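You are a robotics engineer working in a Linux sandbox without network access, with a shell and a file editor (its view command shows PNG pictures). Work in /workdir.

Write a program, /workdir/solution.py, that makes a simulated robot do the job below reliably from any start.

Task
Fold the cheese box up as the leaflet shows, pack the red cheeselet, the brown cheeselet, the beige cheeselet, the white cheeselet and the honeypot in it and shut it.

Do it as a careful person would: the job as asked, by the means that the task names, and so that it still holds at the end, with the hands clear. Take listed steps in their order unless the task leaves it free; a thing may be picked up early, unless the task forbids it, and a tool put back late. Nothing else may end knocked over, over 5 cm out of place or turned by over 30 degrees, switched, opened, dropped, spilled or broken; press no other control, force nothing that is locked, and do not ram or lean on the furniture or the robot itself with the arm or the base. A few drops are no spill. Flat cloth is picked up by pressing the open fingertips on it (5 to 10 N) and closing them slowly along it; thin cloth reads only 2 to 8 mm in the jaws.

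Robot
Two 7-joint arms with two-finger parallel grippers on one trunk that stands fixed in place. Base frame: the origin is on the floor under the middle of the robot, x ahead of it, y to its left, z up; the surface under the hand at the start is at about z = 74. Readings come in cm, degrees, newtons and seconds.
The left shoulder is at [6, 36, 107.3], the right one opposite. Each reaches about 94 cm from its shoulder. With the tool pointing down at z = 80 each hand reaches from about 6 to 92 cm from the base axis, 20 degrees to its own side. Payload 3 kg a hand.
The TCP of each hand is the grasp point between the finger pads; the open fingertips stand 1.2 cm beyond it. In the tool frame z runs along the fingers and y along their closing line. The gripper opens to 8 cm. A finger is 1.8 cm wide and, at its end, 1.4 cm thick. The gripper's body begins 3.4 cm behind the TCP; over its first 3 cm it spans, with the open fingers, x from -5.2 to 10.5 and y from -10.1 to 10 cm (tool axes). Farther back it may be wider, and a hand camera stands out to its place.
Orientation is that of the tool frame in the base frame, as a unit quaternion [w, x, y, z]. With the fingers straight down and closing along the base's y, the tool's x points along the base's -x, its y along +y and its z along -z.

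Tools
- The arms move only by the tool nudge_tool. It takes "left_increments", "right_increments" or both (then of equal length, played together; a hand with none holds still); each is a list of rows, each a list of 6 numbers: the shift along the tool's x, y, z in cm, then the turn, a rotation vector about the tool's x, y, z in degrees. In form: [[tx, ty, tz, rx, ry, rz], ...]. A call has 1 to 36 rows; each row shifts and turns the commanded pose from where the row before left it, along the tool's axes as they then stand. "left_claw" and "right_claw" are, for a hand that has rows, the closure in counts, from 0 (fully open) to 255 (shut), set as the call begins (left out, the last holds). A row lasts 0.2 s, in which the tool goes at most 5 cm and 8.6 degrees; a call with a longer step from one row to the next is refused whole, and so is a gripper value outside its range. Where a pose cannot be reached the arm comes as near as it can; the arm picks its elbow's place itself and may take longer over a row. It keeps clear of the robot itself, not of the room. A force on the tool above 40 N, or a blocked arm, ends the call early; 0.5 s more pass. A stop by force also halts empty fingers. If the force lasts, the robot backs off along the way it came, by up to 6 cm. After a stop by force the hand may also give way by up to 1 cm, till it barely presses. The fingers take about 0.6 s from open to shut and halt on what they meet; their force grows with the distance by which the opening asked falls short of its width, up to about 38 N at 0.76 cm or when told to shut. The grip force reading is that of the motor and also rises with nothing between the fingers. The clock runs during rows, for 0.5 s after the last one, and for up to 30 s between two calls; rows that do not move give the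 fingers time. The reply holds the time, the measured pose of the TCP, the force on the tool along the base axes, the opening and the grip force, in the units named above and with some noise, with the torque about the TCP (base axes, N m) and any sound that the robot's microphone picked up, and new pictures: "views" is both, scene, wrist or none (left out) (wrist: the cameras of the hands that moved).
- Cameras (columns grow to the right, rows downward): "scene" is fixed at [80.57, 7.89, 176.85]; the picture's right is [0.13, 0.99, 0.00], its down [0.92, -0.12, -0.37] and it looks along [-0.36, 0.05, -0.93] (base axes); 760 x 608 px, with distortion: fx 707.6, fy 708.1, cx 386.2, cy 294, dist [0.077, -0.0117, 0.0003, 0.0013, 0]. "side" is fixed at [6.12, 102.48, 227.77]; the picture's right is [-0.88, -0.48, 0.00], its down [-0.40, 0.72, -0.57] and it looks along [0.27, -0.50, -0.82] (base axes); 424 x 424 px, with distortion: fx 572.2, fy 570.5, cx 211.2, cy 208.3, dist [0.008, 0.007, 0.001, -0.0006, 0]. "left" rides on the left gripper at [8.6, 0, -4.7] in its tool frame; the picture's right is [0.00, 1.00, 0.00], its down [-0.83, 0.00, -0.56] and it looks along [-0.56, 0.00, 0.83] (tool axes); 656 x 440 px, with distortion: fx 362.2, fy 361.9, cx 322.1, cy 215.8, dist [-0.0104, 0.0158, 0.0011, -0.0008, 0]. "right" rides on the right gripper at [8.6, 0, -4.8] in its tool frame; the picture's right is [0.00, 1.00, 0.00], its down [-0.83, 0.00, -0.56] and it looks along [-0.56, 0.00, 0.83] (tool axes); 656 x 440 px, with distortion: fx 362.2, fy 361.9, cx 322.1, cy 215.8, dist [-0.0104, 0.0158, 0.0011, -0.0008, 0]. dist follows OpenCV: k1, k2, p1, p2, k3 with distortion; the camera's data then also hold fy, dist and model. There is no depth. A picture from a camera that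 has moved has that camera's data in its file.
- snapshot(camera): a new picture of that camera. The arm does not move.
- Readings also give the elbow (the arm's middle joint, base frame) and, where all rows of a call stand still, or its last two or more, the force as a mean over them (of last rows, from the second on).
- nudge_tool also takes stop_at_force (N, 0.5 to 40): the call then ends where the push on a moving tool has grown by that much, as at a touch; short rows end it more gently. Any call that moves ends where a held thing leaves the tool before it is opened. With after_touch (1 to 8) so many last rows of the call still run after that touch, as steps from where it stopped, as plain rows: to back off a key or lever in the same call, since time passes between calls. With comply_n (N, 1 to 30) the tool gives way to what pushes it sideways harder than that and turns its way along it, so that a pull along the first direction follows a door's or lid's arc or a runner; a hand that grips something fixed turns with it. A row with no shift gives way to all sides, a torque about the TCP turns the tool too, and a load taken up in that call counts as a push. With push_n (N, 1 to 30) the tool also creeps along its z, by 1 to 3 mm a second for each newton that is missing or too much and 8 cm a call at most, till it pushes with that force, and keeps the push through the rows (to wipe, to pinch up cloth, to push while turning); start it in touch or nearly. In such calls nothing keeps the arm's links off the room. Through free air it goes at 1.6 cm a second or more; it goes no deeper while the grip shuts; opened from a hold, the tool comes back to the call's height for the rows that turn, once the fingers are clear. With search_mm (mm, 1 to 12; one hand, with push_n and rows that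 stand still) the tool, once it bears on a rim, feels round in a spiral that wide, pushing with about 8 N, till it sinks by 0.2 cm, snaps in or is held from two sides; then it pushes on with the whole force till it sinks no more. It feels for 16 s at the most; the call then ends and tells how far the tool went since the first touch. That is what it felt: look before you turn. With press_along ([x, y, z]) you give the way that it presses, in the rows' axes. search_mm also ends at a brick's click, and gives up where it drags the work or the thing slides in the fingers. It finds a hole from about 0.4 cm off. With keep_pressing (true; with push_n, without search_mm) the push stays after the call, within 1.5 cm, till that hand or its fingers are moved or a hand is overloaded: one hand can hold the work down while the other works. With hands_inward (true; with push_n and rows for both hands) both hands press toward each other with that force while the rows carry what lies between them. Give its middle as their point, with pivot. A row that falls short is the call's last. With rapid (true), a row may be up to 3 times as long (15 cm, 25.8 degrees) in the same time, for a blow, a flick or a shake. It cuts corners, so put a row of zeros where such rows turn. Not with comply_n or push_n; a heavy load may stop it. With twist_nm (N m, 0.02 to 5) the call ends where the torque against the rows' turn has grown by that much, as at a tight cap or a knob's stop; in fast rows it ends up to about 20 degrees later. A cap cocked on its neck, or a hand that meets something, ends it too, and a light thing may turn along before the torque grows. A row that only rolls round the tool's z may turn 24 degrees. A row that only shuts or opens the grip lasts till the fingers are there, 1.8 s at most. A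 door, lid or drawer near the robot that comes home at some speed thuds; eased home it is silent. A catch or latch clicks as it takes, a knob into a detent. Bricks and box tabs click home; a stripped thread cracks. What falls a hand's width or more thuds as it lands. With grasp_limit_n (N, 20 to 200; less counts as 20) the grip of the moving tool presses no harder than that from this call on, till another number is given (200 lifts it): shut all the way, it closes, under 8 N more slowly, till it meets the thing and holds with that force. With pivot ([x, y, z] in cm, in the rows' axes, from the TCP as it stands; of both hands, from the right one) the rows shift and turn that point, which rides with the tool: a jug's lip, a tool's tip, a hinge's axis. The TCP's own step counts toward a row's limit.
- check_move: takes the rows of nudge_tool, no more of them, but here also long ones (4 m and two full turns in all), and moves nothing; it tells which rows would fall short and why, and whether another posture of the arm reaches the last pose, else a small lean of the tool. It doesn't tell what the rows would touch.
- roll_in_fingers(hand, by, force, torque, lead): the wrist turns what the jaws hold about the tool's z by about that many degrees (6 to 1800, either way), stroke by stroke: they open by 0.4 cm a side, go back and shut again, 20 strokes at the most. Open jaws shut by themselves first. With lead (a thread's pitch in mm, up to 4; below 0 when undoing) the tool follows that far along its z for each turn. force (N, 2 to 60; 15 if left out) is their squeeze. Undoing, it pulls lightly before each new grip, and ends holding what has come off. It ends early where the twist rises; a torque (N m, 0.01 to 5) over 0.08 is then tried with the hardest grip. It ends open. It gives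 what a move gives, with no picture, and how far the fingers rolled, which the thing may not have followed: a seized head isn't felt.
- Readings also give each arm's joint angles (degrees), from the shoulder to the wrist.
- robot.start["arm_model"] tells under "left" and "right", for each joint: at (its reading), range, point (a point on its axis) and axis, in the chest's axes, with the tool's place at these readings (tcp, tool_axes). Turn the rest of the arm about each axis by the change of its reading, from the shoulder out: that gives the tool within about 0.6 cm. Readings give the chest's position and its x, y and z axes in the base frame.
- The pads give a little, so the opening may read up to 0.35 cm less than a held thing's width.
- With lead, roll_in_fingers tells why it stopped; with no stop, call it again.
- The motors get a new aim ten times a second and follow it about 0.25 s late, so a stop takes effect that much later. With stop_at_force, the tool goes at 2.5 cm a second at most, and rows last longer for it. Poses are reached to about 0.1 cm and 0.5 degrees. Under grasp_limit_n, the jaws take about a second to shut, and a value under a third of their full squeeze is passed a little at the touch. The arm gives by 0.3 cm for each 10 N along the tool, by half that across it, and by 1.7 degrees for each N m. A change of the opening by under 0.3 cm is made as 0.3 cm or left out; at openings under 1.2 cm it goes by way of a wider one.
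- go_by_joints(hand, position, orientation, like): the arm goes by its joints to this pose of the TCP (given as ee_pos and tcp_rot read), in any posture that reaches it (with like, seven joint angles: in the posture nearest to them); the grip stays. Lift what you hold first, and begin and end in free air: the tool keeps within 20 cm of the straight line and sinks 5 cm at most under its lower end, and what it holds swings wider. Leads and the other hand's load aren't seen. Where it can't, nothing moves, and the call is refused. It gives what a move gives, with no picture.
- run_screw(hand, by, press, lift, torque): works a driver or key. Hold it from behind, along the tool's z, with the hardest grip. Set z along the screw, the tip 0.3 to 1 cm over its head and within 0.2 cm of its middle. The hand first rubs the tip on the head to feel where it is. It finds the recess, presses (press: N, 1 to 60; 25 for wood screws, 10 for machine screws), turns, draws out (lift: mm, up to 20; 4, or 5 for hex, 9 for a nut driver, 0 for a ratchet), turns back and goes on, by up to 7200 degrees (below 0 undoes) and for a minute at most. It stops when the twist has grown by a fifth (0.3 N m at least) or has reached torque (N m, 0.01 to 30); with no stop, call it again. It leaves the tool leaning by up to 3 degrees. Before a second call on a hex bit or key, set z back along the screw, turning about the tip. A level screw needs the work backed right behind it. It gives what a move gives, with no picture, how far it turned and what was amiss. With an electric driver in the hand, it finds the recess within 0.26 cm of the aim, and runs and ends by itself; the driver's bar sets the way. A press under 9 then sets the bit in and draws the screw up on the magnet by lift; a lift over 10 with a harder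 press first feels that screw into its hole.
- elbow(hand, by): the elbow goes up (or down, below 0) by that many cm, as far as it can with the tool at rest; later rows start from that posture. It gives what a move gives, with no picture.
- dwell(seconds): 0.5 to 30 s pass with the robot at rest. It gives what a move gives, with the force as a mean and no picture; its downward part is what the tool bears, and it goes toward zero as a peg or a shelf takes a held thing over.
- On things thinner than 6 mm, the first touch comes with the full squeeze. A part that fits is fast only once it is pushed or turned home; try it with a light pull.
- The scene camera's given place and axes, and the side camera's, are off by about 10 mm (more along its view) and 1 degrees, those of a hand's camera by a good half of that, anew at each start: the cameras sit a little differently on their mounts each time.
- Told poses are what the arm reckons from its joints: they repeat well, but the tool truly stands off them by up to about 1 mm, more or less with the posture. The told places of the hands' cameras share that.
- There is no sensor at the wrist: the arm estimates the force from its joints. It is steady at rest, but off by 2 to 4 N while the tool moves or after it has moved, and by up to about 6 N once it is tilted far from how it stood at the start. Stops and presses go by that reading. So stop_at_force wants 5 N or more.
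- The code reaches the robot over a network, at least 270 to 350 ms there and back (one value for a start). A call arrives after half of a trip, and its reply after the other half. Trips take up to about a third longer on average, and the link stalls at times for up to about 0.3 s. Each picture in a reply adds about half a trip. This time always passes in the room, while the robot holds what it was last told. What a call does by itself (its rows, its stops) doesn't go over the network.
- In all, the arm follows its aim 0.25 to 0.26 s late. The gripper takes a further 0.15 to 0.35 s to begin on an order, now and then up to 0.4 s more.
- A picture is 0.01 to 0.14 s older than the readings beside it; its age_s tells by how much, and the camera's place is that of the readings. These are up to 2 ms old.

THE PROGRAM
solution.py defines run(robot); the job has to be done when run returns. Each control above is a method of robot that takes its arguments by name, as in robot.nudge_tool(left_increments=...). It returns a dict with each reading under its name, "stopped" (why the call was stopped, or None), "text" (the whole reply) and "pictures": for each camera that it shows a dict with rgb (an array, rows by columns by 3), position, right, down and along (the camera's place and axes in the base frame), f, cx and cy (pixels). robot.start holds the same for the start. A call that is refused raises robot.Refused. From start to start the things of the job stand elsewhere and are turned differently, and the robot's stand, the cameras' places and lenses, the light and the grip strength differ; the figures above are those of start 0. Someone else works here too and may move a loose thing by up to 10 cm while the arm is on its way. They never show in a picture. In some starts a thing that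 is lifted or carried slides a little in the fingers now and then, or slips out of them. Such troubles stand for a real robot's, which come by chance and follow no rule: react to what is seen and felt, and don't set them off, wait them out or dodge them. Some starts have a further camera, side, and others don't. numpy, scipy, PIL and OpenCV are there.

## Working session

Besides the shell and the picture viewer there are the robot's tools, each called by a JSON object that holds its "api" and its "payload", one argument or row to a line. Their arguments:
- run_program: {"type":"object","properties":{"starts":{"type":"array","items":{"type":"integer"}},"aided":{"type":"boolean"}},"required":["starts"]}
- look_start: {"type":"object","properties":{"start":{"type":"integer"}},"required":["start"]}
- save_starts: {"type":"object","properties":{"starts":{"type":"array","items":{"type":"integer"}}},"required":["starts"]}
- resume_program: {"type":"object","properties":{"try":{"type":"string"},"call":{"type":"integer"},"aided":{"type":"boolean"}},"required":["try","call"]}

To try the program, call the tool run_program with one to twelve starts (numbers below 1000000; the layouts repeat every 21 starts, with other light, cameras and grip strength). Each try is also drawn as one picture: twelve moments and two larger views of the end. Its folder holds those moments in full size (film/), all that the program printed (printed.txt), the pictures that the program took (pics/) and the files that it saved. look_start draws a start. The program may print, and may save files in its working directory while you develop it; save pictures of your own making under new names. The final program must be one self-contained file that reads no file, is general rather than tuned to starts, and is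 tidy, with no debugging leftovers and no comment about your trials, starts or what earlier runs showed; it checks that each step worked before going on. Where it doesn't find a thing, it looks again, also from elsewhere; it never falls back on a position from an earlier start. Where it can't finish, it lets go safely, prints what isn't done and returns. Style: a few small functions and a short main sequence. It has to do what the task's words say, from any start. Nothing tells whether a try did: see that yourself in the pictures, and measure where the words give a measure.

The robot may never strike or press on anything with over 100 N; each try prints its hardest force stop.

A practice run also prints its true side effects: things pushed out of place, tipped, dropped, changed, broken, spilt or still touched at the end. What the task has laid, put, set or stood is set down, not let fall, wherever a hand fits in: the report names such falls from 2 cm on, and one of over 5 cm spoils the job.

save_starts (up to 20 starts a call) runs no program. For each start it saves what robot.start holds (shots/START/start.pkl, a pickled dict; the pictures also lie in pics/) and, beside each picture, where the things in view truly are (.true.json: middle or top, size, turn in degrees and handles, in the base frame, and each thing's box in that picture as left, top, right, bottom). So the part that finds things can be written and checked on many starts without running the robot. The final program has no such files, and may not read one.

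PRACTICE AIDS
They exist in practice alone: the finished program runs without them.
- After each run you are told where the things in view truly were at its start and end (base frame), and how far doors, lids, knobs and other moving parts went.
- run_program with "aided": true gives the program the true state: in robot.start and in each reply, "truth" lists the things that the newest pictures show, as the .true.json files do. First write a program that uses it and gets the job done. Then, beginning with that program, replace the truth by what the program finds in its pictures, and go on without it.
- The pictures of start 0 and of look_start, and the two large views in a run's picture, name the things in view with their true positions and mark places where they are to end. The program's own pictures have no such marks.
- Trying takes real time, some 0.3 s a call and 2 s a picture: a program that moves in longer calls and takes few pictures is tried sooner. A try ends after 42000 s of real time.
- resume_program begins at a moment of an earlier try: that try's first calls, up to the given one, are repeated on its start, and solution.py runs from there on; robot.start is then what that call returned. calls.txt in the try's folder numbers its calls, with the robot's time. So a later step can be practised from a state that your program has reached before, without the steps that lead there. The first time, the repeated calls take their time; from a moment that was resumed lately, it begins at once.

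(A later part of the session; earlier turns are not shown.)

```bash
cd /workdir && cat src/2_see.py
```

```text
# The blank: each panel's parent and its corners (u, v) while flat. The first two corners are its hinge.
CARD = 0.3
PANELS = {"base": (None, [(-8.65, -9.15), (8.65, -9.15), (8.65, 9.15), (-8.65, 9.15)])}
for _name, _parent, _start, _end, _half, _tip in (
        ("front", "base", -9.15, -14.06, 8.7, 8.7), ("top", "front", -14.06, -14.75, 8.5, 8.5),
        ("inner", "top", -14.75, -19.5, 8.35, 8.1), ("back", "base", 9.15, 14.06, 8.5, 8.5),
        ("lid", "back", 14.06, 31.37, 8.2, 8.2), ("flap", "lid", 31.37, 35.35, 7.65, 6.5)):
    PANELS[_name] = _parent, [(-_half, _start), (_half, _start), (_tip, _end), (-_tip, _end)]
for _s in (-1, 1):
    PANELS["side", _s] = "base", [(8.65 * _s, -8.8), (8.65 * _s, 8.8), (13.5 * _s, 8.8), (13.5 * _s, -8.8)]
    for _e, _end in ((-1, 14.7), (1, 14.45)):
        PANELS["ear", _s, _e] = ("side", _s), [(u * _s, v * _e) for u, v in (
            (8.85, 8.8), (13.35, 8.8), (13.35, _end - 1.8), (12.35, _end), (8.85, _end))]
    PANELS["wing", _s] = "lid", [(u * _s, v) for u, v in (
        (8.2, 30.6), (8.2, 14.7), (9.8, 15.4), (11.15, 16.9), (12.2, 19.1), (12.2, 29.1))]


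def rim_points(corners):
    """Points along a panel's rim, each with the rim's direction there, the panel lying to its left."""
    corners = np.c_[corners, np.zeros(len(corners))]
    if np.cross(corners[1] - corners[0], corners[2] - corners[1])[2] < 0:
        corners = corners[::-1]
    points = []
    for first, last in zip(corners, np.roll(corners, -1, 0)):
        length = np.linalg.norm(last - first)
        count = max(1, int(length / 0.6))
        points += [(first + (last - first) * (i + 0.5) / count, (last - first) / length) for i in range(count)]
    return np.array(points)


RIMS = {name: rim_points(corners) for name, (_, corners) in PANELS.items()}


class Box(Frame):
    """Where the box lies and how far each panel is folded up from its parent."""

    def __init__(self, x, y, yaw, hand=1, angle=None):
        super().__init__(x, y, yaw, hand)
        self.angle = angle or dict.fromkeys(PANELS, 0.0)
        self.placed = {"base": (self.axes, self.point(CARD / 2 * UP))}
        for name, (parent, corners) in list(PANELS.items())[1:]:
            first, second, third = np.c_[corners[:3], np.zeros(3)]
            axis = (second - first) / np.linalg.norm(second - first)
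            spin = turn(axis, self.angle[name] * np.sign(np.cross(axis, third - first)[2]))
            axes, origin = self.placed[parent]
            self.placed[name] = axes @ spin, origin + axes @ (first - spin @ first)

    def changed(self, by=(0, 0, 0), angle=()):
        return Box(self.x + by[0], self.y + by[1], self.yaw + by[2], self.hand, {**self.angle, **dict(angle)})

    def on(self, name, flat):
        """Where points of the flat blank are now."""
        axes, origin = self.placed[name]
        return origin + np.asarray(flat, float) @ axes.T

    def corners(self, name):
        flat = np.array(PANELS[name][1])
        return self.on(name, np.vstack([np.c_[flat, np.full(len(flat), z)] for z in (-CARD / 2, CARD / 2)]))

    def rims(self):
        """All rim points, and at each the rim's direction, the way out of the panel and the panel's normal."""
        parts = []
        for name, rim in RIMS.items():
            axes = self.placed[name][0]
            parts.append([self.on(name, rim[:, 0]), rim[:, 1] @ axes.T, np.cross(rim[:, 1], UP) @ axes.T,
                          np.tile(axes[:, 2], (len(rim), 1))])
        return np.concatenate(parts, axis=1)


def sample(image, pixels):
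    """The image's values at these pixels (rows of points); NaN outside it."""
    return cv2.remap(image, np.float32(pixels), None, cv2.INTER_LINEAR, borderValue=(np.nan,) * 4)


class View:
    """A picture from a hand's camera, with its colours taken relative to the table's."""

    def __init__(self, hand, picture, tool, gap):
        self.hand, self.picture = hand, picture
        self.shape = picture["rgb"].shape[:2]
        rgb = cv2.GaussianBlur(np.float32(picture["rgb"]), (0, 0), 0.8) + 3
        rgb[self.fingers(tool, gap)] = np.nan
        colour = np.log(rgb / rgb[..., 1:2])
        colour[..., 1] = np.log(rgb[..., 1])
        table = (colour[..., 0] < -0.07) & (colour[..., 2] > colour[..., 0] + 0.08)
        usual = np.median(colour[table], axis=0)
        self.colour = colour - usual
        self.warmth = (rgb[..., 0] - np.exp(usual[0] - usual[2]) * rgb[..., 2]) / np.exp(usual[1])

    def fingers(self, tool, gap):
        mask = np.zeros(self.shape, np.uint8)
        for side in (-1, 1):
            corners = [(x, side * (gap / 2 + y), z) for z, thick in ((1.6, 2.0), (-2.6, 3.4))
                       for x in (-1.6, 1.6) for y in (-0.5, thick)]
            pixels = self.project(tool[0] + np.array(corners) @ tool[1].T)
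            cv2.fillConvexPoly(mask, cv2.convexHull(np.int32(pixels)), 1)
        return mask > 0

    def camera(self, mount=None):
        mount = self.hand.mount if mount is None else mount
        axes = np.column_stack([self.picture[key] for key in ("right", "down", "along")])
        return self.picture["position"] + axes @ mount[:3], axes @ turn(mount[3:], 1)

    def project(self, points, mount=None):
        position, axes = self.camera(mount)
        x, y, z = np.moveaxis((points - position) @ axes, -1, 0)
        x, y = (np.clip(value / np.maximum(z, 0.1), -2, 2) for value in (x, y))
        lens = self.picture
        k1, k2, p1, p2, k3 = lens.get("dist", [0] * 5)
        r = np.minimum(x * x + y * y, 1.5)
        gain = 1 + r * (k1 + r * (k2 + r * k3))
        return np.stack([lens["cx"] + lens["f"] * (x * gain + 2 * p1 * x * y + p2 * (r + 2 * x * x)),
                         lens["cy"] + lens.get("fy", lens["f"]) * (y * gain + 2 * p2 * x * y + p1 * (r + 2 * y * y))], -1)

    def mask(self, box):
        mask = np.zeros(self.shape, np.uint8)
        for name in PANELS:
            cv2.fillConvexPoly(mask, cv2.convexHull(np.int32(16 * self.project(box.corners(name)))), 1, shift=4)
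        return np.float32(mask)

    def rims(self, rims, mount=None):
        """The rim points in the picture, at the card's outer face, and the way out of their panel."""
        point, along, out, normal = rims
        pixel, ahead, outside, face = self.project(
            np.array([point, point + 0.1 * along, point + 0.1 * out, point + CARD / 2 * normal]), mount)
        across = (ahead - pixel)[:, ::-1] * [1, -1]
        across /= np.linalg.norm(across, axis=1, keepdims=True) + 1e-9
        across *= np.sign(np.sum(across * (outside - pixel), 1, keepdims=True))
        return pixel + across * np.abs(np.sum(across * (face - pixel), 1, keepdims=True)), across

    def outline(self, box, reach):
        """Follows the box's outline against the table: which rim points show there, and where."""
        pixel, across = self.rims(box.rims())
        ray = lambda steps: pixel[:, None] + across[:, None] * np.asarray(steps)[:, None]
        free = (sample(self.mask(box), ray([2, 3.5, 5])) < 0.1).all(1)
        steps = np.arange(-reach - 2, reach + 2.1, 0.5)
        warmth = sample(self.warmth, ray(steps))
        fall = np.nan_to_num(warmth[:, :-6] - warmth[:, 6:]) * (warmth[:, 6:] < 0.5 * warmth[:, :-6])
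        best = np.argmax(fall[:, 1:-1], 1) + 1
        before, peak, after = (fall[np.arange(len(fall)), best + i] for i in (-1, 0, 1))
        found = free & (peak > 0.12) & (peak >= before) & (peak >= after) & np.isfinite(warmth).all(1)
        offset = steps[best + 3] + 0.25 * (after - before) / np.maximum(2 * peak - before - after, 1e-6)
        return found, (pixel + across * offset[:, None])[found], across[found], free & np.isfinite(warmth).all(1)


def fit(box, views, hinges=(), calibrate=False, reaches=(10, 5, 2.5)):
    """Moves the box, these hinges and, if asked, the cameras on their mounts till the outline fits."""
    hands = list(dict.fromkeys(view.hand for view in views)) if calibrate else []
    for reach in reaches:
        seen = [view.outline(box, reach) for view in views]

        def moved(values):
            return box.changed(values[:3], {name: box.angle[name] + by for name, by in zip(hinges, values[3:])})

        def errors(values):
            rims, mounts = moved(values).rims(), dict(zip(hands, values[3 + len(hinges):].reshape(-1, 6)))
            misses = [np.sum((view.rims(rims[:, found], mounts.get(view.hand))[0] - pixel) * across, 1)
                      for view, (found, pixel, across, _) in zip(views, seen)]
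            return np.concatenate([*misses, values[:3 + len(hinges)] * 0.1, values[3 + len(hinges):]])

        start = np.concatenate([np.zeros(3 + len(hinges)), *[hand.mount for hand in hands]])
        values = least_squares(errors, start, loss="soft_l1", f_scale=reach / 5, max_nfev=8).x
        for hand, mount in zip(hands, values[3 + len(hinges):].reshape(-1, 6)):
            hand.mount = mount
        good = np.sum(np.abs(errors(values)[:-len(values)]) < 1.5) / max(1, sum(part[3].sum() for part in seen))
        box = moved(values)
    return box, good


def grid(height, low=(12, -90), high=(120, 90), step=0.5):
    x, y = np.meshgrid(np.arange(low[0], high[0], step), np.arange(low[1], high[1], step), indexing="ij")
    return np.dstack([x, y, np.full_like(x, TABLE + height)])


def find_blank(views):
    """Searches the whole table for the flat blank."""
    cells = grid(CARD)
    warm = [sample(view.warmth, view.project(cells)) for view in views]
    card = sum(np.where(np.isfinite(w), np.where(w > 0.25, 1, -1), 0) for w in warm).clip(-1, 1)
    card = np.pad(np.float32(card), 80)
    best = -np.inf, None
    for yaw in range(-180, 180, 3):
        shape, blank = np.zeros((161, 161), np.uint8), Box(0, 0, yaw)
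        for name in PANELS:
            cv2.fillConvexPoly(shape, cv2.convexHull(np.int32(np.round(blank.corners(name)[:, 1::-1] * 2 + 80))), 1)
        pattern = 4.0 * np.float32(shape) - 3 * cv2.dilate(shape, np.ones((7, 7))) - 0.7 * cv2.erode(shape, np.ones((9, 9)))
        _, score, _, (j, i) = cv2.minMaxLoc(cv2.matchTemplate(card, np.float32(pattern), cv2.TM_CCORR))
        if score > best[0]:
            best = score, Box(*cells[i, j, :2], yaw)
    return best[1]


# Each item's radius, height, and the colour of its top's border with the leeway for it.
ITEMS = {"red cheeselet": (2.6, 2.3, (0.85, -0.24, -0.19), 1.3), "brown cheeselet": (2.6, 2.3, (0.52, 0.07, -0.37), 1.1),
         "beige cheeselet": (2.6, 2.3, (0.34, 0.44, -0.23), 0.9), "white cheeselet": (2.6, 2.3, (0.25, 0.6, -0.06), 0.9),
         "honeypot": (2.15, 3.0, (0.37, 0.2, -0.45), 1.8)}
LABEL = (0.26, 0.62, -0.06)


def likeness(colour, usual, leeway=1.0):
    return np.nan_to_num(np.exp(-np.sum(((colour - usual) / (leeway * np.array([0.14, 0.45, 0.13]))) ** 2, -1)))


def item_scores(view, name, low, high, step):
    """How well a white label inside this item's border fits at each cell of a grid."""
    radius, height, border, leeway = ITEMS[name]
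    cells = grid(height, low, high, step)
    colour = sample(view.colour, view.project(cells))
    distance = step * np.hypot(*(np.indices((2 * int(4 / step) + 1,) * 2) - int(4 / step)))

    def mean(image, inner, outer):
        ring = np.float32(np.clip(np.minimum(distance - inner, outer - distance) / step + 0.5, 0, 1))
        return cv2.filter2D(np.float32(image), -1, ring / ring.sum())

    white = likeness(colour, LABEL)
    beyond = mean(np.where(np.isnan(colour[..., 0]), 0.6, white), radius + 0.1, radius + 1.1)
    return cells, (mean(white, -1, 1.3) - 1.4 * beyond) * mean(likeness(colour, border, leeway), 1.7, radius - 0.15)


def find_items(views, low=(12, -90), high=(120, 90), step=0.3):
    """The items that these views show, each where it fits best and better than any other item does."""
    best = {}
    for view in views:
        maps = {name: item_scores(view, name, low, high, step) for name in ITEMS}
        top = cv2.dilate(np.max([score for _, score in maps.values()], 0), np.ones((int(3 / step),) * 2))
        for name, (cells, score) in maps.items():
            _, value, _, (j, i) = cv2.minMaxLoc(np.where(score >= top, score, 0))
            if value > best.get(name, (0.2,))[0]:
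                best[name] = value, cells[i, j, :2]
    return {name: place for name, (_, place) in best.items()}, best


class Table:
    """A map of the table: its near edge, its bare part, and how far each cell is from what stands at its back."""

    def __init__(self, views, blank, items):
        cells = grid(0, step=1)
        self.cells = cells[..., :2]
        bare = np.any([likeness(sample(view.colour, view.project(cells)), 0, [0.8, 1.5, 0.6]) > 0.3 for view in views], 0)
        bare = cv2.morphologyEx(np.uint8(bare), cv2.MORPH_OPEN, np.ones((3, 3))) > 0
        x, middle = cells[..., 0], np.abs(cells[0, :, 1]) < 30
        self.edge = np.percentile(x[np.argmax(bare, 0), 0][middle], 30)
        u, v, _ = np.moveaxis(blank.local(cells), -1, 0)
        bare |= (np.abs(u) < 15) & (v > -21) & (v < 37) & (x > self.edge)
        for place in items.values():
            bare |= np.linalg.norm(self.cells - place, axis=-1) < 6
        bare = cv2.morphologyEx(np.uint8(bare), cv2.MORPH_CLOSE, np.ones((5, 5)))
        self.far = x[(bare == 0) & middle & (x > self.edge + 25)].min(initial=x.max())
        self.margin = cv2.distanceTransform(bare, cv2.DIST_L2, 5)
        self.room = cv2.distanceTransform(bare | (x < self.far - 3), cv2.DIST_L2, 5)

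    def room_at(self, points):
        i, j = np.clip(np.round(points[:, :2] - self.cells[0, 0]), 0, np.array(self.room.shape) - 1).astype(int).T
        return self.room[i, j]


class Bench:
    """Both hands, and what their cameras last saw."""

    def __init__(self, robot):
        self.robot = robot
        self.hands = left, right = Hand(robot, "left"), Hand(robot, "right")
        left.other, right.other = right, left
        self.box = self.table = self.goal = None
        self.items = {}

    def view(self, hand):
        return View(hand, self.robot.snapshot(camera=hand.name)["pictures"][hand.name], hand.pose, hand.gap)

    def views_from(self, x, y, height):
        """Pictures of the table from high above."""
        views = []
        for hand in sorted(self.hands, key=lambda hand: hand.side * hand.pose[0][1]):
            hand.reach(ROOM.tool([x, y * hand.side, height], -U), 36, gap=8)
        for hand in self.hands:
            views.append(self.view(hand))
        self.go_home()
        return views

    def go_home(self):
        for hand in self.hands:
            hand.go_home()

    def survey(self):
        """Finds the flat blank and the items, and learns from the blank how the cameras sit."""
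        views = []
        for x, y, height in ((40, 30, 46), (52, 22, 42), (32, 42, 46)):
            views += self.views_from(x, y, height) + [self.view(hand) for hand in self.hands]
            self.box, good = fit(find_blank(views), views, calibrate=True, reaches=(14, 7, 3.5, 2.5))
            self.items = find_items(views)[0]
            if good > 0.7 and len(self.items) == len(ITEMS):
                self.table = Table(views, self.box, self.items)
                return
        raise Failed("the box and the five items were not all found")

    def look(self):
        views = [self.view(hand) for hand in self.hands]
        self.box, good = fit(find_blank(views), views)
        self.items.update(find_items(views)[0])
```

```bash
cd /workdir && cat src/3_carry.py dev/aid.py
```

```text
GRASP = 1.0         # height of the fingertips above an item's foot
MIDDLE = np.array([0, 7.0, 0])      # the flat blank's centre of friction, and its friction's mean radius
GYRATION = 17.5
CORNERS = np.vstack([rim[::4, 0] for rim in RIMS.values()])
# Where a fingertip can push the flat blank, each with the way out of its rim there.
PUSHES = [(np.array([u * s, v, 0]), out * [s, 1, 1]) for s in (-1, 1) for u, v, out in (
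    (8.2, -17.8, U), (13.35, -11, U), (13.5, -5, U), (13.5, 0, U), (13.5, 4, U), (13.5, 7, U), (13.35, 11, U),
    (12.2, 21, U), (12.2, 27.5, U), (7, 33.7, U), (0.5, -19.5, -V), (5, -19.7, -V), (0.5, 35.35, V), (4.5, 35.35, V))]
BODY = np.array([(x, y, z) for x, y in ((-3, 10), (3, 10), (-3, -10), (3, -10), (3, 5), (3, -5), (10.5, 2), (10.5, -2), (-5, 0))
                 for z in (-3.4, -8)])


def heading(hand, angle):
    """Level direction for the camera: 0 is toward the robot, 90 outward, 180 ahead."""
    return -cos(angle) * U + sin(angle) * hand.side * V


def item_pose(place, height, camera, lean):
    return ROOM.tool([*place, height], camera, sin(lean) * camera - cos(lean) * UP)


def nearest_hand(bench, place):
    return min(bench.hands, key=lambda hand: np.linalg.norm(place - hand.shoulder))


def approach(bench, hand, place, lean):
    """The camera's direction for a hand at this place, such that the gripper keeps off what stands about."""
    x, y = place - hand.shoulder
    ahead = 180 - np.degrees(np.arctan2(y * hand.side, x))
    angles = ahead + np.array([0, -12, 12, -24, 24]) if lean > 6 else [90, 60, 120, 30, 150, 0, 180]

    def room(angle):
        position, axes = item_pose(place, GRASP, heading(hand, angle), lean)
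        return min(bench.table.room_at(position + BODY @ axes.T).min(), 3.5)

    return heading(hand, max(angles, key=room))


def pick_up(bench, name, lean, hand):
    """Takes the item, after a look at it from just above; leaning raises the camera's side of the hand."""
    radius = ITEMS[name][0]
    place = bench.items[name]
    camera = approach(bench, hand, place, lean)
    hand.reach(item_pose(place, 12, camera, lean), 22, gap=8)
    seen = find_items([bench.view(hand)], place - 16, place + 16, 0.12)[0]
    bench.items.update(seen)
    if name not in seen or np.linalg.norm(seen[name] - place) > 2:
        raise Failed(f"the {name} is no longer where it was")
    place = seen[name]
    hand.move(item_pose(place, 4.5, camera, lean))
    if hand.feel((GRASP - 4.5) * UP, force=8, step=0.5):
        raise Failed(f"the fingers did not get down beside the {name}")
    hand.grip(0, grasp_limit_n=20)
    if abs(hand.gap - 2 * radius) > 0.7:
        raise Failed(f"the fingers missed the {name}")
    return camera


def set_down(hand, name, pose):
    """Lowers the held item from above this pose till it stands, and lets go of it."""
    hand.move((pose[0] + 1.5 * UP, pose[1]), step=1, stop_at_force=10)
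    hand.feel(-1.6 * UP)
    if abs(hand.gap - 2 * ITEMS[name][0]) > 0.7:
        raise Failed(f"the {name} slipped out")
    hand.grip(2 * ITEMS[name][0] + 0.7, grasp_limit_n=200)
    hand.shift(3 * UP, step=1)


def in_the_way(bench, places, path=(), margin=0):
    """Which of these places the blank passes on this path or its way in, or the fingers that fold it."""
    points = np.c_[places, np.zeros(len(places))]
    u, v, _ = bench.goal.local(points).T
    found = (np.abs(u) < 21.5 + margin) & (v > -31 - margin) & (v < 43 + margin)
    for pose in (bench.box, *path):
        u, v, _ = pose.local(points).T
        found |= np.hypot(np.maximum(np.abs(u) - 10, 0), np.maximum(np.abs(v - 7.9) - 24, 0)) < 9.5 + margin
    return found


def set_aside(bench, name, path=()):
    """Moves the item to the nearest free spot that an upright hand reaches well."""
    table, place = bench.table, bench.items[name]
    hand = nearest_hand(bench, place)
    lean = np.interp(np.linalg.norm(place - hand.shoulder), [76, 80.5, 83.5, 86, 88.4], [0, 10, 20, 28, 38])
    spots = table.cells[(table.margin > 6) & (table.room > 12)]
    distance = np.linalg.norm(spots - hand.shoulder, axis=1)
    spots = spots[(distance > 38 + 0.8 * lean) & (distance < 74) & ~in_the_way(bench, spots, path, 2)]
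    for other in bench.items.keys() - {name}:
        spots = spots[np.linalg.norm(spots - bench.items[other], axis=1) > 9.5]
    if not len(spots):
        raise Failed(f"there is no free spot for the {name}")
    spot = spots[np.argmin(np.linalg.norm(spots - place, axis=1))]
    pick_up(bench, name, lean, hand)
    pose = item_pose(spot, GRASP, approach(bench, hand, spot, lean), lean)
    hand.shift(4 * UP, step=1.5)
    hand.move((pose[0] + 4 * UP, pose[1]), step=2.5)
    set_down(hand, name, pose)
    bench.items[name] = spot


def choose_place(bench):
    """The blank is folded lying across the robot, with its lid to the side that takes less turning."""
    side = 1 if cos(bench.box.yaw) > 0 else -1
    x = max(min(52, bench.table.far - 24), bench.table.edge + 17)
    bench.goal = Box(x, -4 * side, 90 - 90 * side, side)
    bench.box = Box(bench.box.x, bench.box.y, bench.box.yaw, side)


def misplacement(frame, goal):
    return np.sqrt(np.mean(np.sum((frame.point(CORNERS) - goal.point(CORNERS)) ** 2, 1)))


def pushed(box, point, out):
    """The poses that a flat blank goes through when a fingertip pushes it at this point."""
    spin = np.degrees(box.hand * np.cross(point - MIDDLE, -out)[2] / GYRATION ** 2)
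    path, middle = [box], box.point(MIDDLE)
    for step in (0.25,) * 8 + (0.5,) * 30:
        yaw = path[-1].yaw + spin * step
        turned = Frame(0, 0, yaw, box.hand)
        middle = middle - step * turned.axes @ out
        path.append(Frame(*(middle - turned.point(MIDDLE))[:2], yaw, box.hand))
    return path


def plan_push(bench):
    """The push that brings the blank nearest to its place and keeps blank and hand clear of other things."""
    box, table = bench.box, bench.table
    best = misplacement(box, bench.goal) - 0.1, None
    least = min(2.5, table.room_at(box.point(CORNERS)).min())
    for (point, out), hand in product(PUSHES, bench.hands):
        camera = approach(bench, hand, box.point(point + 2.5 * out)[:2], 0)
        path = pushed(box, point, out)
        for i, pose in enumerate(path):
            tip = pose.point(point + (1.4 if i else 2.5) * out)
            position, axes = item_pose(tip[:2], 0, camera, 0)
            if (not 32 < np.linalg.norm(tip[:2] - hand.shoulder) < 77 or tip[0] < table.edge + 2 or tip[1] * hand.side < -12
                    or table.room_at(position + BODY @ axes.T).min() < 0.5 or abs(pose.yaw - box.yaw) > 40
                    or table.room_at(pose.point(CORNERS)).min() < least or pose.point(MIDDLE)[0] < table.edge + 10):
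                break
            left = misplacement(pose, bench.goal) - 0.001 * tip[1] * hand.side
            if i and left < best[0]:
                best = left, (hand, camera, point, out, path[:i + 1])
    if not best[1]:
        raise Failed("the blank cannot be pushed to its place")
    return best[1]


def push_blank(hand, camera, point, out, path):
    def at(pose, height, away=0.0):
        way = pose.axes @ out
        finger = 0.9 * abs(way @ camera) + FINGER * abs(np.cross(way, camera)[2])
        return item_pose(pose.point(point + (finger + away) * out)[:2], height, camera, 0)

    hand.reach(at(path[0], 1.0, 0.8), gap=0)
    if not hand.feel(-1.5 * UP) or hand.tip()[2] > TABLE + 0.6:
        raise Failed("the fingertips did not find the table")
    height = hand.tip()[2] - TABLE + 0.05
    hand.move(*[at(pose, height) for pose in path], at(path[-1], height + 0.3, 0.8), step=0.6)


# ---- development wrapper (not part of the final program) ----
import pickle, re, time as _time
np.set_printoptions(precision=2, suppress=True, linewidth=200)
LOG = open('log.txt', 'w', buffering=1)
def log(*a): print(*a, file=LOG)
FR = [ROOM]
LAST = [None]
SHOTS = []
def odd(r): return [l for l in r['text'].split('\n') if not l.startswith(('time','left_','right_','chest','stops so far','left joints','right joints','stopped','STOP','taken','truth','picture')) and l.strip() and 'pics/' not in l and not (r['stopped'] and r['stopped'][:30] in l)] or ''
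_play = Hand.play
def play(self, rows, gap=None, **o):
    aim = self.aim
    ok = _play(self, rows, gap, **o)
    fr = FR[0]; ax = fr.axes
    log('#%d t%.0f' % (self.robot.n, self.reply['time']), self.name[0].upper(), len(rows), 'tip', fr.local(self.tip()), 'err', (self.pose[0]-aim[0])@ax, 'r%.1f' % np.degrees(Rotation.from_matrix(self.pose[1].T@aim[1]).magnitude()), 'F', (self.force@ax).round(1), 'g%.2f/%.0f' % (self.gap, self.reply[self.name+'_grasp_force']), 'q', np.array(self.reply[self.name+'_joint angles']).round().astype(int), 'oF', (np.array(self.reply[self.other.name+'_ft_force'])@ax).round(1), ('STOP '+self.reply['stopped'][:110] if self.reply['stopped'] else ''), odd(self.reply))
    return ok
Hand.play = play
_BOXES = [(-3,3,-10.1,10.1,-10.5,-3.4),(-5.2,10.5,-2.6,2.6,-9,-3.4),(-5.5,5.5,-5.5,5.5,-25,-10.5)]
_P = np.array([[x,y,z] for c in _BOXES for x in np.linspace(c[0],c[1],5) for y in np.linspace(c[2],c[3],7) for z in np.linspace(c[4],c[5],4)])
def _clearance(a, b):
    best = 99
    for (p1,r1),(p2,r2) in ((a,b),(b,a)):
        Q = (_P@r1.T+p1-p2)@r2
        for c in _BOXES:
            lo, hi = np.array(c[0::2]), np.array(c[1::2])
            best = min(best, np.linalg.norm(np.maximum(0, np.maximum(lo-Q, Q-hi)), axis=1).min())
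    return best
_rows = Hand.rows
def rows(self, poses, step):
    other = self.other.pose; prev = self.aim; m = 99
    for q in poses:
        if min(np.linalg.norm(q[0]-other[0]), np.linalg.norm(prev[0]-other[0])) < 35:
            n = int(np.linalg.norm(q[0]-prev[0])/2.5)+1
            m = min([m]+[_clearance((prev[0]+(q[0]-prev[0])*(i+1)/n, q[1]), other) for i in range(n)])
        prev = q
    if m < 1.5: log('RES CLEARANCE %.1f' % m, self.name, FR[0].local(poses[-1][0]))
    return _rows(self, poses, step)
Hand.rows = rows
TRUTH = {}
class Counted:
    def __init__(self, r, n=0): self.r, self.n, self.start, self.Refused, self.tag = r, n, r.start, r.Refused, ''
    def __getattr__(self, k):
        f = getattr(self.r, k)
        def g(*a, **o):
            self.n += 1
            r = f(*a, **o)
            if k == 'snapshot':
                for t in r.get('truth', []): TRUTH[t['name']] = t
                SHOTS.append(dict(n=self.n, tag=self.tag, camera=o['camera'], truth=r.get('truth'), reply={k: v for k, v in r.items() if k not in ('pictures', 'truth')}))
                pickle.dump(SHOTS, open('shots.pkl', 'wb'))
            if k != 'nudge_tool' and k != 'check_move' and (odd(r) or r['stopped']): log('#%d' % self.n, k, r['stopped'], str(odd(r))[:200])
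            return r
        return g
_view = Bench.view
def view(self, hand):
    v = _view(self, hand); SHOTS[-1].update(tool=hand.pose, gap=hand.gap, mount=hand.mount.copy()); pickle.dump(SHOTS, open('shots.pkl', 'wb')); return v
Bench.view = view
def errors(bench):
    b, t = bench.box, TRUTH.get('cheese box')
    if t: log('RES box', np.array([b.x, b.y, b.yaw]), 'err', np.array([b.x-t['centre'][0], b.y-t['centre'][1], (b.yaw-t['yaw']+180) % 360-180]), ' '.join('%s%s' % (n[:3], (p-TRUTH[n]['centre'][:2]).round(1)) for n, p in bench.items.items() if n in TRUTH))
```

```bash
cd /workdir && cat dev/core.py dev/fold.py dev/exp.py
```

```text
import numpy as np
import cv2
from scipy.spatial.transform import Rotation

HANDS = ("left", "right")
TIP = 1.25
TABLE = 74.0
PARK = 28
ELBOW_OUT = [-55, 42, 72, 135, -52, 50, 45]
UP = np.array([0.0, 0.0, 1.0])
U = np.array([1.0, 0.0, 0.0])
V = np.array([0.0, 1.0, 0.0])


class Failed(Exception):
    pass


def sin(a): return np.sin(np.radians(a))
def cos(a): return np.cos(np.radians(a))
def turn(axis, a): return Rotation.from_rotvec(np.radians(a) * np.asarray(axis, float)).as_matrix()
def span(a, b, step): return np.linspace(a, b, int(np.ceil(abs(b - a) / step)) + 1)


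class Frame:
    def __init__(self, origin, u, v):
        self.origin = np.array(origin, float)
        self.axes = np.column_stack([u, v, UP])

    def point(self, p): return self.origin + np.asarray(p, float) @ self.axes.T
    def local(self, p): return (np.asarray(p, float) - self.origin) @ self.axes

    def tool(self, tip, camera, along=-UP):
        z = self.axes @ along
        x = self.axes @ camera
        x = x - z * (x @ z)
        x /= np.linalg.norm(x)
        return self.point(tip) - TIP * z, np.column_stack([x, np.cross(z, x), z])


class Hand:
    def __init__(self, robot, name):
        self.robot, self.name = robot, name
        self.side = 1 if name == "left" else -1
        self.read(robot.start)
        self.aim = self.pose
        self.pressing = False

    def read(self, reply):
        w, x, y, z = reply[self.name + "_tcp_rot"]
        self.pose = np.array(reply[self.name + "_ee_pos"]), Rotation.from_quat([x, y, z, w]).as_matrix()
        self.force = np.array(reply[self.name + "_ft_force"])
        self.gap = reply[self.name + "_finger_gap"]
        self.reply = reply

    def tip(self): return self.pose[0] + TIP * self.pose[1][:, 2]

    def rows(self, poses, step):
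        (p0, r0), rows = self.aim, []
        for p, r in poses:
            spin = Rotation.from_matrix(r0.T @ r).as_rotvec()
            n = int(max(np.linalg.norm(p - p0) / step, np.degrees(np.linalg.norm(spin)) / 8.4)) + 1
            for i in range(n):
                axes = r0 @ Rotation.from_rotvec(spin * i / n).as_matrix()
                rows.append(np.r_[(p - p0) @ axes / n, np.degrees(spin) / n].tolist())
            p0, r0 = p, r
        self.aim = p0, r0
        return rows

    def play(self, rows, gap=None, **options):
        if gap is not None:
            options[self.name + "_claw"] = int(round(255 * (1 - gap / 8)))
        for i in range(0, len(rows), 36):
            self.read(self.robot.nudge_tool(**{self.name + "_increments": rows[i:i + 36]}, **options))
            if self.reply["stopped"] or "out of reach" in self.reply["text"]:
                self.aim = self.pose
                return False
        if np.linalg.norm(self.pose[0] - self.aim[0]) > 0.5 + 0.03 * np.linalg.norm(self.force):
            self.aim = self.pose
            return False
        return True

    def spread(self, x=52):
        """Take a posture with the elbow swung outward, which leaves the middle free for both hands."""
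        self.rise(16)
        self.read(self.robot.go_by_joints(hand=self.name, position=[x, self.home, TABLE + 16],
                                          orientation=[0, 0, 1, 0], like=ELBOW_OUT))
        self.aim = self.pose

    def move(self, *poses, step=4.5, **options):
        return self.play(self.rows(poses, min(step, 2.5) if self.other.pressing else step), **options)

    def shift(self, by, **options):
        return self.move((self.aim[0] + by, self.aim[1]), **options)

    def feel(self, by, force=6, step=0.15):
        return not self.shift(by, step=step, stop_at_force=force)

    def grip(self, gap, **options):
        self.play([[0.0] * 6], gap=gap, **options)

    def rise(self, height):
        self.aim = self.pose if self.pressing else self.aim
        if self.pressing:
            self.pressing = False
            self.shift(1.5 * UP, step=0.8)
            self.aim = self.pose
        lack = TABLE + height + TIP - self.aim[0][2]
        if lack > 0.1:
            self.shift(lack * UP)

    def park(self, height=13):
        self.rise(height)
        p, r = self.aim
        if self.side * (p[1] - self.home) < 0:
            self.move((np.array([p[0], self.home, p[2]]), r))

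    def reach(self, pose, height=13, **options):
        p, r = pose
        self.rise(height)
        here, now = self.aim
        top = np.array([p[0], p[1], max(TABLE + height + TIP, p[2])])
        way = [(top, r), pose]
        if np.trace(now.T @ r) < 2.7 or abs(here[0] - p[0]) > 12:
            self.park(height)
            here = self.aim[0]
            way.insert(0, (np.array([p[0], here[1], top[2]]), r))
            if now[:, 0] @ r[:, 0] < -0.5:
                way.insert(0, (here, Frame([0, 0, 0], U, V).tool([0, 0, 0], self.side * V)[1]))
        return self.move(*way, **options)

CARD = 0.3
FINGER = 1.38
STILL = [[0.0] * 6]


def hold(hand, box, at, camera, force=14, gap=8, lean=0):
    hand.reach(box.tool([at[0], at[1], 1.0], camera, -sin(lean) * camera - cos(lean) * UP), gap=gap, height=7)
    if not hand.feel(-1.5 * UP):
        raise Failed("no card")
    hand.play(STILL * 4, push_n=force, keep_pressing=True)
    for _ in range(2):
        give = hand.rows([(hand.aim[0] + hand.force * [0.02, 0.02, 0], hand.aim[1])], 1)
        hand.play(give + STILL * 2, push_n=force, keep_pressing=True)
    hand.pressing = True


def lift_edge(hand, box, hinge, out, width, camera, top, preload, gap=0, wait=0, height=0, back=True):
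    finger = 0.9 if abs(camera @ out) > 0.5 else FINGER + gap / 2
    start = hinge + (width + finger + 0.7) * out
    hand.reach(box.tool(start + 0.6 * UP, camera), gap=gap, height=7)
    hand.feel(-1.1 * UP)
    floor = hand.tip()[2]
    hand.shift(0.1 * UP)
    o = box.axes @ out
    hand.feel(-1.6 * o)
    log('RES off %.2f' % ((box.local(hand.tip()) - hinge) @ out - finger - width))
    p, r = hand.aim
    p = p + (floor - hand.tip()[2]) * UP
    at = lambda a, preload: (p - width * o - height * UP + turn(np.cross(o, UP), a) @ ((width - preload) * o + height * UP), r)
    hand.move(at(0, preload), step=0.2)
    step = min(3, 25 / width)
    hand.move(*[at(a, preload) for a in (*span(step, 10, step), *span(12, top, 3))])
    if wait:
        hand.robot.dwell(seconds=wait)
    TR(hand, 'lifted')
    if not back:
        return
    hand.move(*[at(a, preload * (2 * a / top - 1) * 2 - preload) for a in span(top, top * 0.5, 3)])
    hand.shift(1.2 * o + 0.6 * UP, step=0.5)


def lever(holder, lifter, box, side, hinge, held, lifted, width, wait=0, gap=8, open=0, height=0):
    hold(holder, box, (side * held[0], held[1]), side * U, gap=gap)
    lift_edge(lifter, box, np.array([side * hinge, lifted, 0]), -side * U, width, lifter.outward, 55, 0.3 + 0.2 * height, wait=wait, gap=open, height=height)
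    holder.aim, holder.pressing = holder.pose, False
    holder.shift(2.4 * UP, step=0.2)
    holder.rise(7)
    TR(holder, 'rest')


def fold_over(hand, box, hinge, out, width, camera, goal, wait, start=22, gap=0):
    finger = 0.9 if abs(camera @ out) > 0.5 else FINGER + gap / 2
    lap = min(width * sin(start) - 0.15, 1.6)
    def at(angle, lead=0.0):
        radius = width - 1.1 * (angle > 90)
        drop = np.interp(angle, [60, 90], [lap, 1.1]) * (angle <= 90)
        reach = radius * cos(angle) + CARD / 2 * sin(angle) + finger - lead
        height = radius * sin(angle) + CARD / 2 * (1 - cos(angle)) - drop
        return box.tool(hinge + reach * out + max(height, 0.15) * UP, camera)
    hand.reach(at(start, -1.0), gap=gap, height=7)
    hand.move(at(start, 0.45), *[at(a, 0.45) for a in span(start, 50, 4)], step=0.4); TR(hand, '50')
    hand.move(*[at(a, np.interp(a, [60, 130], [0.45, 0])) for a in span(55, goal, 5)])
    if wait:
        hand.robot.dwell(seconds=wait)
    TR(hand, 'over')
    hand.move(*[at(a) for a in span(goal, 90, 8)], at(60))
    hand.rise(7)
    TR(hand, 'rest')


def turn_ear(hand, box, side, end, goal, wait=0, start=0, give=0.7):
    def at(angle):
        corner = np.array([(8.65 + give * min(1, (angle / 110) ** 2)) * side, 8.8 * end, np.interp(angle, [0, 24], [1.8, 3.4])])
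        along = np.array([-side * sin(angle), end * cos(angle), 0])
        normal = np.array([side * cos(angle), end * sin(angle), 0])
        off = FINGER * abs(cos(angle)) + 0.9 * abs(sin(angle)) + CARD / 2
        return box.tool(corner + 4.2 * along + off * normal, -V)
    p, r = at(start)
    hand.reach((p + 2.5 * box.axes @ (side * cos(start) * U + end * sin(start) * V), r), gap=0, height=7)
    hand.move(*[at(a) for a in (*span(start, start + 24, 4), *span(start + 30, goal, 6))], step=0.6)
    if wait:
        hand.robot.dwell(seconds=wait)
    TR(hand, 'ear over')
    hand.move(*[at(a) for a in span(goal, 60, 10)])
    hand.rise(7)
    TR(hand, 'ear rest')


def roll_front(F, K, box):
    hold(K, box, (0, 13.2), -U)
    lift_edge(F, box, -9.15 * V, -V, 10.3, -U, 60, 0.4, gap=3.3)
    at = lambda v, z: box.tool([0, v - 1.65 - FINGER, z], -U)
    up = lambda a: at(-9.15 - 10.2 * cos(a), 10.2 * sin(a) - 0.95)
    over = lambda a: at(-8.8 + 3.9 * sin(a), 5.3 + 3.9 * cos(a))
    F.move(at(-20.4, 2.5), *[up(a) for a in span(20, 96, 4)]); TR(F, '96')
    F.move(*[over(a) for a in span(10, 90, 5)]); TR(F, 'over')
    for back in (75, 60, 75):
        F.move(at(-4.9, 4.8), step=0.15)
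        F.move(*[over(a) for a in (*span(90, back, 5), *span(back, 90, 5))]); TR(F, 'pumped')
    F.move(at(-4.9, 4.8), at(-5, 4.2), at(-5, 1.6), step=0.2, stop_at_force=20); TR(F, 'down')
    log('RES call', F.robot.n)


def latch_front(F, K, box):
    K.rise(13)
    lean = lambda v, z, a: box.tool([0, v, z], -U, V * sin(a) - U * sin(4) - UP)
    G = lambda t: (log('RES', t, F.gap, F.reply[F.name + '_grasp_force']), TR(F, t))
    F.move(lean(-8.4, 1.2, 0), gap=2.2, step=0.2); G('2.2')
    F.move(lean(-8.7, 1.2, 0), gap=0, step=0.2); G('shut')
    for a in (8, -3, 8, -3):
        F.move(*[lean(-8.8, 1.2, x) for x in (a / 3, a * 2 / 3, a, a)]); G(a)
    F.move(lean(-8.8, 1.2, 0))
    F.grip(4); G('open')
    F.rise(7)
    F.grip(0)
    F.feel(-2.5 * UP, force=15)
    F.play(STILL * 4, push_n=20); TR(F, 'pressed')
    F.pressing = True
    F.rise(7)


def tip_tray(F, K, box, side, top=56, wait=15):
    """Crease the wing on this side: K holds it down while F tips the box about its hinge."""
    p, r = box.tool([-side * 4.5, -8.8, 3.0], -U, side * sin(15) * U - cos(15) * UP)
    F.reach((p + 3.5 * UP, r), gap=3, height=7)
    F.move((p, r), step=1)
    F.grip(0); log('RES grip', F.gap)
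    hold(K, box, (side * 10.9, 23.8), side * U, gap=7, lean=8)
    pivot = box.point([side * 8.2, 0, CARD / 2])
    def at(a):
        spin = turn(np.cross(-side * box.axes @ U, UP), a)
        return pivot + spin @ (p - pivot + 0.6 * sin(a) / cos(a) * UP), spin @ r
    F.move(*[at(a) for a in span(0, top, 1.7)])
    F.robot.dwell(seconds=wait)
    TR(K, 'tipped')
    F.move(*[at(a) for a in span(top, 24, 3)])
    K.rise(7)
    F.move(*[at(a) for a in span(24, 0, 3)])
    F.grip(3)
    F.rise(7)
    TR(K, 'rest')


def lid_end(wall, lid):
    return np.array([0, 9.15 + 4.91 * cos(wall) + 17.31 * cos(wall + lid), 0.15 + 4.91 * sin(wall) + 17.31 * sin(wall + lid)])


def press_wall(F, box, lean=35, force=16):
    along = sin(lean) * V - cos(lean) * UP
    tip = np.array([0, -8.8, 5.3]) - 0.9 * (cos(lean) * V + sin(lean) * UP) * -1
    F.reach(box.tool(tip + 1.2 * UP, -V, along), gap=6, height=9)
    F.feel(-2 * UP)
    F.play(STILL * 4, push_n=force, keep_pressing=True, press_along=(-UP @ F.aim[1]).tolist())
    F.pressing = True


def stand_lid(K, box, top=90, wait=10):
    """Crease the back wall: the tray is tipped about that hinge while the table bears the lid."""
    p, r = box.tool([0, -8.8, 3.0], -U)
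    K.reach((p + 3.5 * UP, r), gap=3, height=9)
    K.move((p, r), step=1)
    K.grip(0); log('RES grip', K.gap)
    pivot = box.point([0, 9.15, CARD / 2])
    def at(a):
        spin = turn(-box.axes @ U, a)
        return pivot + spin @ (p - pivot) + 0.2 * min(1, a / 10) * UP, spin @ r
    for a in (30, 60, top):
        K.move(*[at(x) for x in span(a - 30, a, 3)]); truth(K.robot, ('scene', 'left'), a)
    K.robot.dwell(seconds=wait)
    K.move(*[at(a) for a in span(top, 0, 3)])
    K.grip(3)
    K.rise(9)


def ray(a): return cos(a) * V + sin(a) * UP


def crease_flap(K, box, end, slope, top=98):
    """Pinch the flap at the lid's end and turn it about its hinge."""
    at = lambda a, off=1.1: box.tool(end + off * ray(slope + a), -U, -ray(slope + a))
    K.reach(at(0, 6), gap=5, height=end[2] + 8)
    K.move(at(0), step=1)
    K.grip(0); log('RES grip', K.gap)
    for a in (50, top):
        K.move(*[at(x) for x in span(a - 48, a, 4)]); truth(K.robot, ('scene', 'right'), a)
    K.move(*[at(a) for a in span(top, 54, 4)])
    K.grip(4)
    K.move(at(54, 6))


def edge_pose(box, point, shaft, side):
    """Pose that puts the fingertips' edge away from the camera on this point; side is the camera's way along v."""
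    camera = side * ray(shaft - 90)
    return box.tool(point + 0.9 * camera, camera, -ray(shaft))


def lower_lid(F, K, box, slope):
    def at(a):
        wall = np.interp(a, [slope, 100], [slope, 90]) if a > slope else a
        point = lid_end(wall, a - wall) - 2.5 * ray(a) + CARD / 2 * ray(a - 90)
        return edge_pose(box, point, min(a - 4, 50), 1)
    p, r = at(slope - 5)
    K.reach((p - 6 * r[:, 2], r), gap=5, height=24)
    K.move((p, r), step=1.5)
    press_wall(F, box, force=12)
    K.move(*[at(a) for a in span(slope - 5, 132, 3)])
    F.aim, F.pressing = F.pose, False
    F.shift(1.0 * UP, step=0.5)
    F.shift(box.axes @ (-10 * V + 2 * UP))
    K.move(edge_pose(box, np.array([0, 1, 5.2 + 8.15 * np.tan(np.radians(19))]), 50, 1), step=0.6)


def pad_pose(box, point, lean=20, gap=5):
    """Pose that puts the pad edge of the finger farther from the lid on this point."""
    return box.tool(point + gap / 2 * ray(lean), -U, -ray(90 + lean))


def tuck_flap(F, K, box, end, slope):
    T = lambda tag: truth(K.robot, ('left', 'right'), tag)
    start = end + 2.3 * ray(slope) + CARD / 2 * ray(slope - 90)
    F.aim = F.pose
    F.move(pad_pose(box, start + [0, -11, 4]), gap=5)
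    F.move(pad_pose(box, start + [0, 0, 2]), pad_pose(box, start - [0, 0, 0.4]), step=0.5)
    T('landed')
    K.shift(box.axes @ [0, 4, 1.5], step=1)
    K.move(edge_pose(box, np.array([0, 12, 10]), 80, 1), edge_pose(box, np.array([0, 11, 3.3]), 80, 1))
    K.move(edge_pose(box, np.array([0, 9.3, 3.3]), 80, 1), step=0.4)
    T('backed')
    def at(lid, flap):
        hinge = np.array([0, 9.35, 5.05]) + 17.31 * ray(180 - lid)
        return pad_pose(box, hinge + 2.5 * ray(180 - lid + flap) + CARD / 2 * ray(90 - lid + flap))
    for f in (70, 85, 98):
        F.move(at(18, f), step=0.15); T(f)
    F.move(*[at(a, 98) for a in span(18, 14, 0.7)]); T(14)
    F.move(*[at(a, np.interp(a, [11, 14], [95, 98])) for a in span(14, 11, 0.7)]); T(11)
    F.shift(box.axes @ (-1.8 * V), step=0.3); T('free')
    K.shift(box.axes @ (3 * V)); K.park()
    F.feel(-4 * UP, force=10, step=0.3); T('pressed')
    F.shift(1.5 * UP, step=0.3); T('eased')
    F.rise(13); F.park(); truth(K.robot, ('scene', 'left', 'right'), 'let go')
    K.robot.dwell(seconds=30); K.robot.dwell(seconds=30); truth(K.robot, ('scene', 'left', 'right'), 'later')
def tbox(robot,cams=('left','right'),s=1):
    T=truth(robot,cams,'box'); b=T['cheese box']; y=b['yaw']
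    for l in T.values():
        if l['name'] in ('cheese box lid','cheese box back wall','cheese box lid flap') and l['pivot'][2]<74.4:
            d=np.array(l['pivot'][:2])-b['centre'][:2]; y2=np.degrees(np.arctan2(-d[0],d[1]))
            if abs(y2-y)<0.8 and np.linalg.norm(d)>13: y=y2
    FR[0]=Frame([*b['centre'][:2],74.0],[s*cos(y),s*sin(y),0],[-sin(y),cos(y),0]); return FR[0]
def run(robot):
    global TR
    robot=Counted(robot,BASE)
    K,F=Hand(robot,'left'),Hand(robot,'right'); K.other,F.other=F,K
    for h in (K,F): h.pressing=h.force[2]>8
    K.outward,F.outward=V,-V; K.home,F.home=50,-30
    TR=lambda h,tag:truth(robot,[h.name],tag)
    def sides(box):
        F.spread(); K.spread()
        lever(F,K,box,-1,8.65,(11.9,-3.2),7,22.15,wait=15)
        K.rise(7)
        lever(K,F,tbox(robot),1,8.65,(11.9,3.2),-7,21.8,wait=15,height=1.7)
    def walls(box):
        F.rise(7); K.park(7)
        hold(F,box,(0,-18.3),-V)
        for s in (1,-1): fold_over(K,box,np.array([s*8.65,-3,0]),s*U,4.85,V,142,25)
    def ears(box):
        F.rise(7)
        hold(K,box,(0,28.5),V)
        for s in (-1,1): turn_ear(F,tbox(robot),s,1,140)
        K.rise(7); F.park(7)
        hold(K,tbox(robot),(0,17),V)
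        for s in (1,-1): turn_ear(F,tbox(robot),s,-1,140)
    def front(box):
        K.rise(7); F.park(7); K.spread(); F.spread()
        roll_front(F,K,box); latch_front(F,K,box)
    def touch(box):
        F.rise(7); K.park(); F.park(); K.spread(); F.spread()
        hold(K,tbox(robot),(0,27),V)
        for s in (-1,1): turn_ear(F,tbox(robot),s,1,165,5,start=70,give=0.1)
    def wings(box):
        K.park(); F.park(); K.spread(); F.spread()
        for s in (1,-1): tip_tray(F,K,tbox(robot),s)
    def over(box):
        K.park(); F.park(); K.spread(); F.spread()
        hold(F,tbox(robot),(0,13.2),-U)
        for s in (1,-1): fold_over(K,tbox(robot),np.array([s*8.2,28.3,0]),s*U,3.85,V,165,3)
    def lid():
        box=tbox(robot,('scene','left','right')); T=truth(robot,('scene','left','right'),'lid')
        end=box.local(T['cheese box lid flap']['pivot'])*[0,1,1]
        mid=box.local(T['cheese box lid flap']['centre'])-end; 
        log('RES end',end,'dir',np.degrees(np.arctan2(mid[2],mid[1])))
        return box,end,np.degrees(np.arctan2(mid[2],mid[1]))%360
    def back(box):
        K.park(); F.park(); K.spread(); F.spread()
        stand_lid(K,tbox(robot),wait=20)
        K.rise(24); K.park(24)
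    def flap(box):
        crease_flap(K,*lid())
        K.rise(24); K.park(24)
    def lower(box):
        box,end,_=lid()
        lower_lid(F,K,box,np.degrees(np.arctan2(end[2]-0.15,end[1]-9.15)))
    def tuck(box):
        tuck_flap(F,K,*lid())
    def probe(box):
        def at(lid, flap):
            hinge = np.array([0, 9.15, 5.05]) + 17.31 * ray(180 - lid)
            return edge_pose(box, hinge + 2.5 * ray(180 - lid + flap) + CARD / 2 * ray(90 - lid + flap), 108, -1)
        for f in range(56,108,4):
            F.move(at(18,f),step=0.1); T=truth(robot,('right','left'),f)
            b=T['cheese box lid flap']; e=F.tip()-0.9*F.pose[1][:,0]-b['pivot']; d=np.array(b['centre'])-b['pivot']; d/=np.linalg.norm(d)
            log('RES rho %.2f off %.2f'%(e@d,np.cross(e,d)@box.axes[:,0]))
    for k,stage in list(enumerate((sides,walls,ears,front,touch,wings,over,back,flap,lower,tuck,probe)))[FIRST:LASTS+1]:
        log('RES STAGE',k,stage.__name__,'call',robot.n)
        stage(tbox(robot,('scene',) if k==0 else ('left','right')) if k else FR.__setitem__(0,Frame([51.5,5.8,74.0],[cos(2.5),sin(2.5),0],[-sin(2.5),cos(2.5),0])) or FR[0])
        for h in (K,F): k<9 and h.rise(7)
    log('RES END call',robot.n)
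    truth(robot,['scene','left','right'],'end')
BASE,FIRST,LASTS=376,9,10
```

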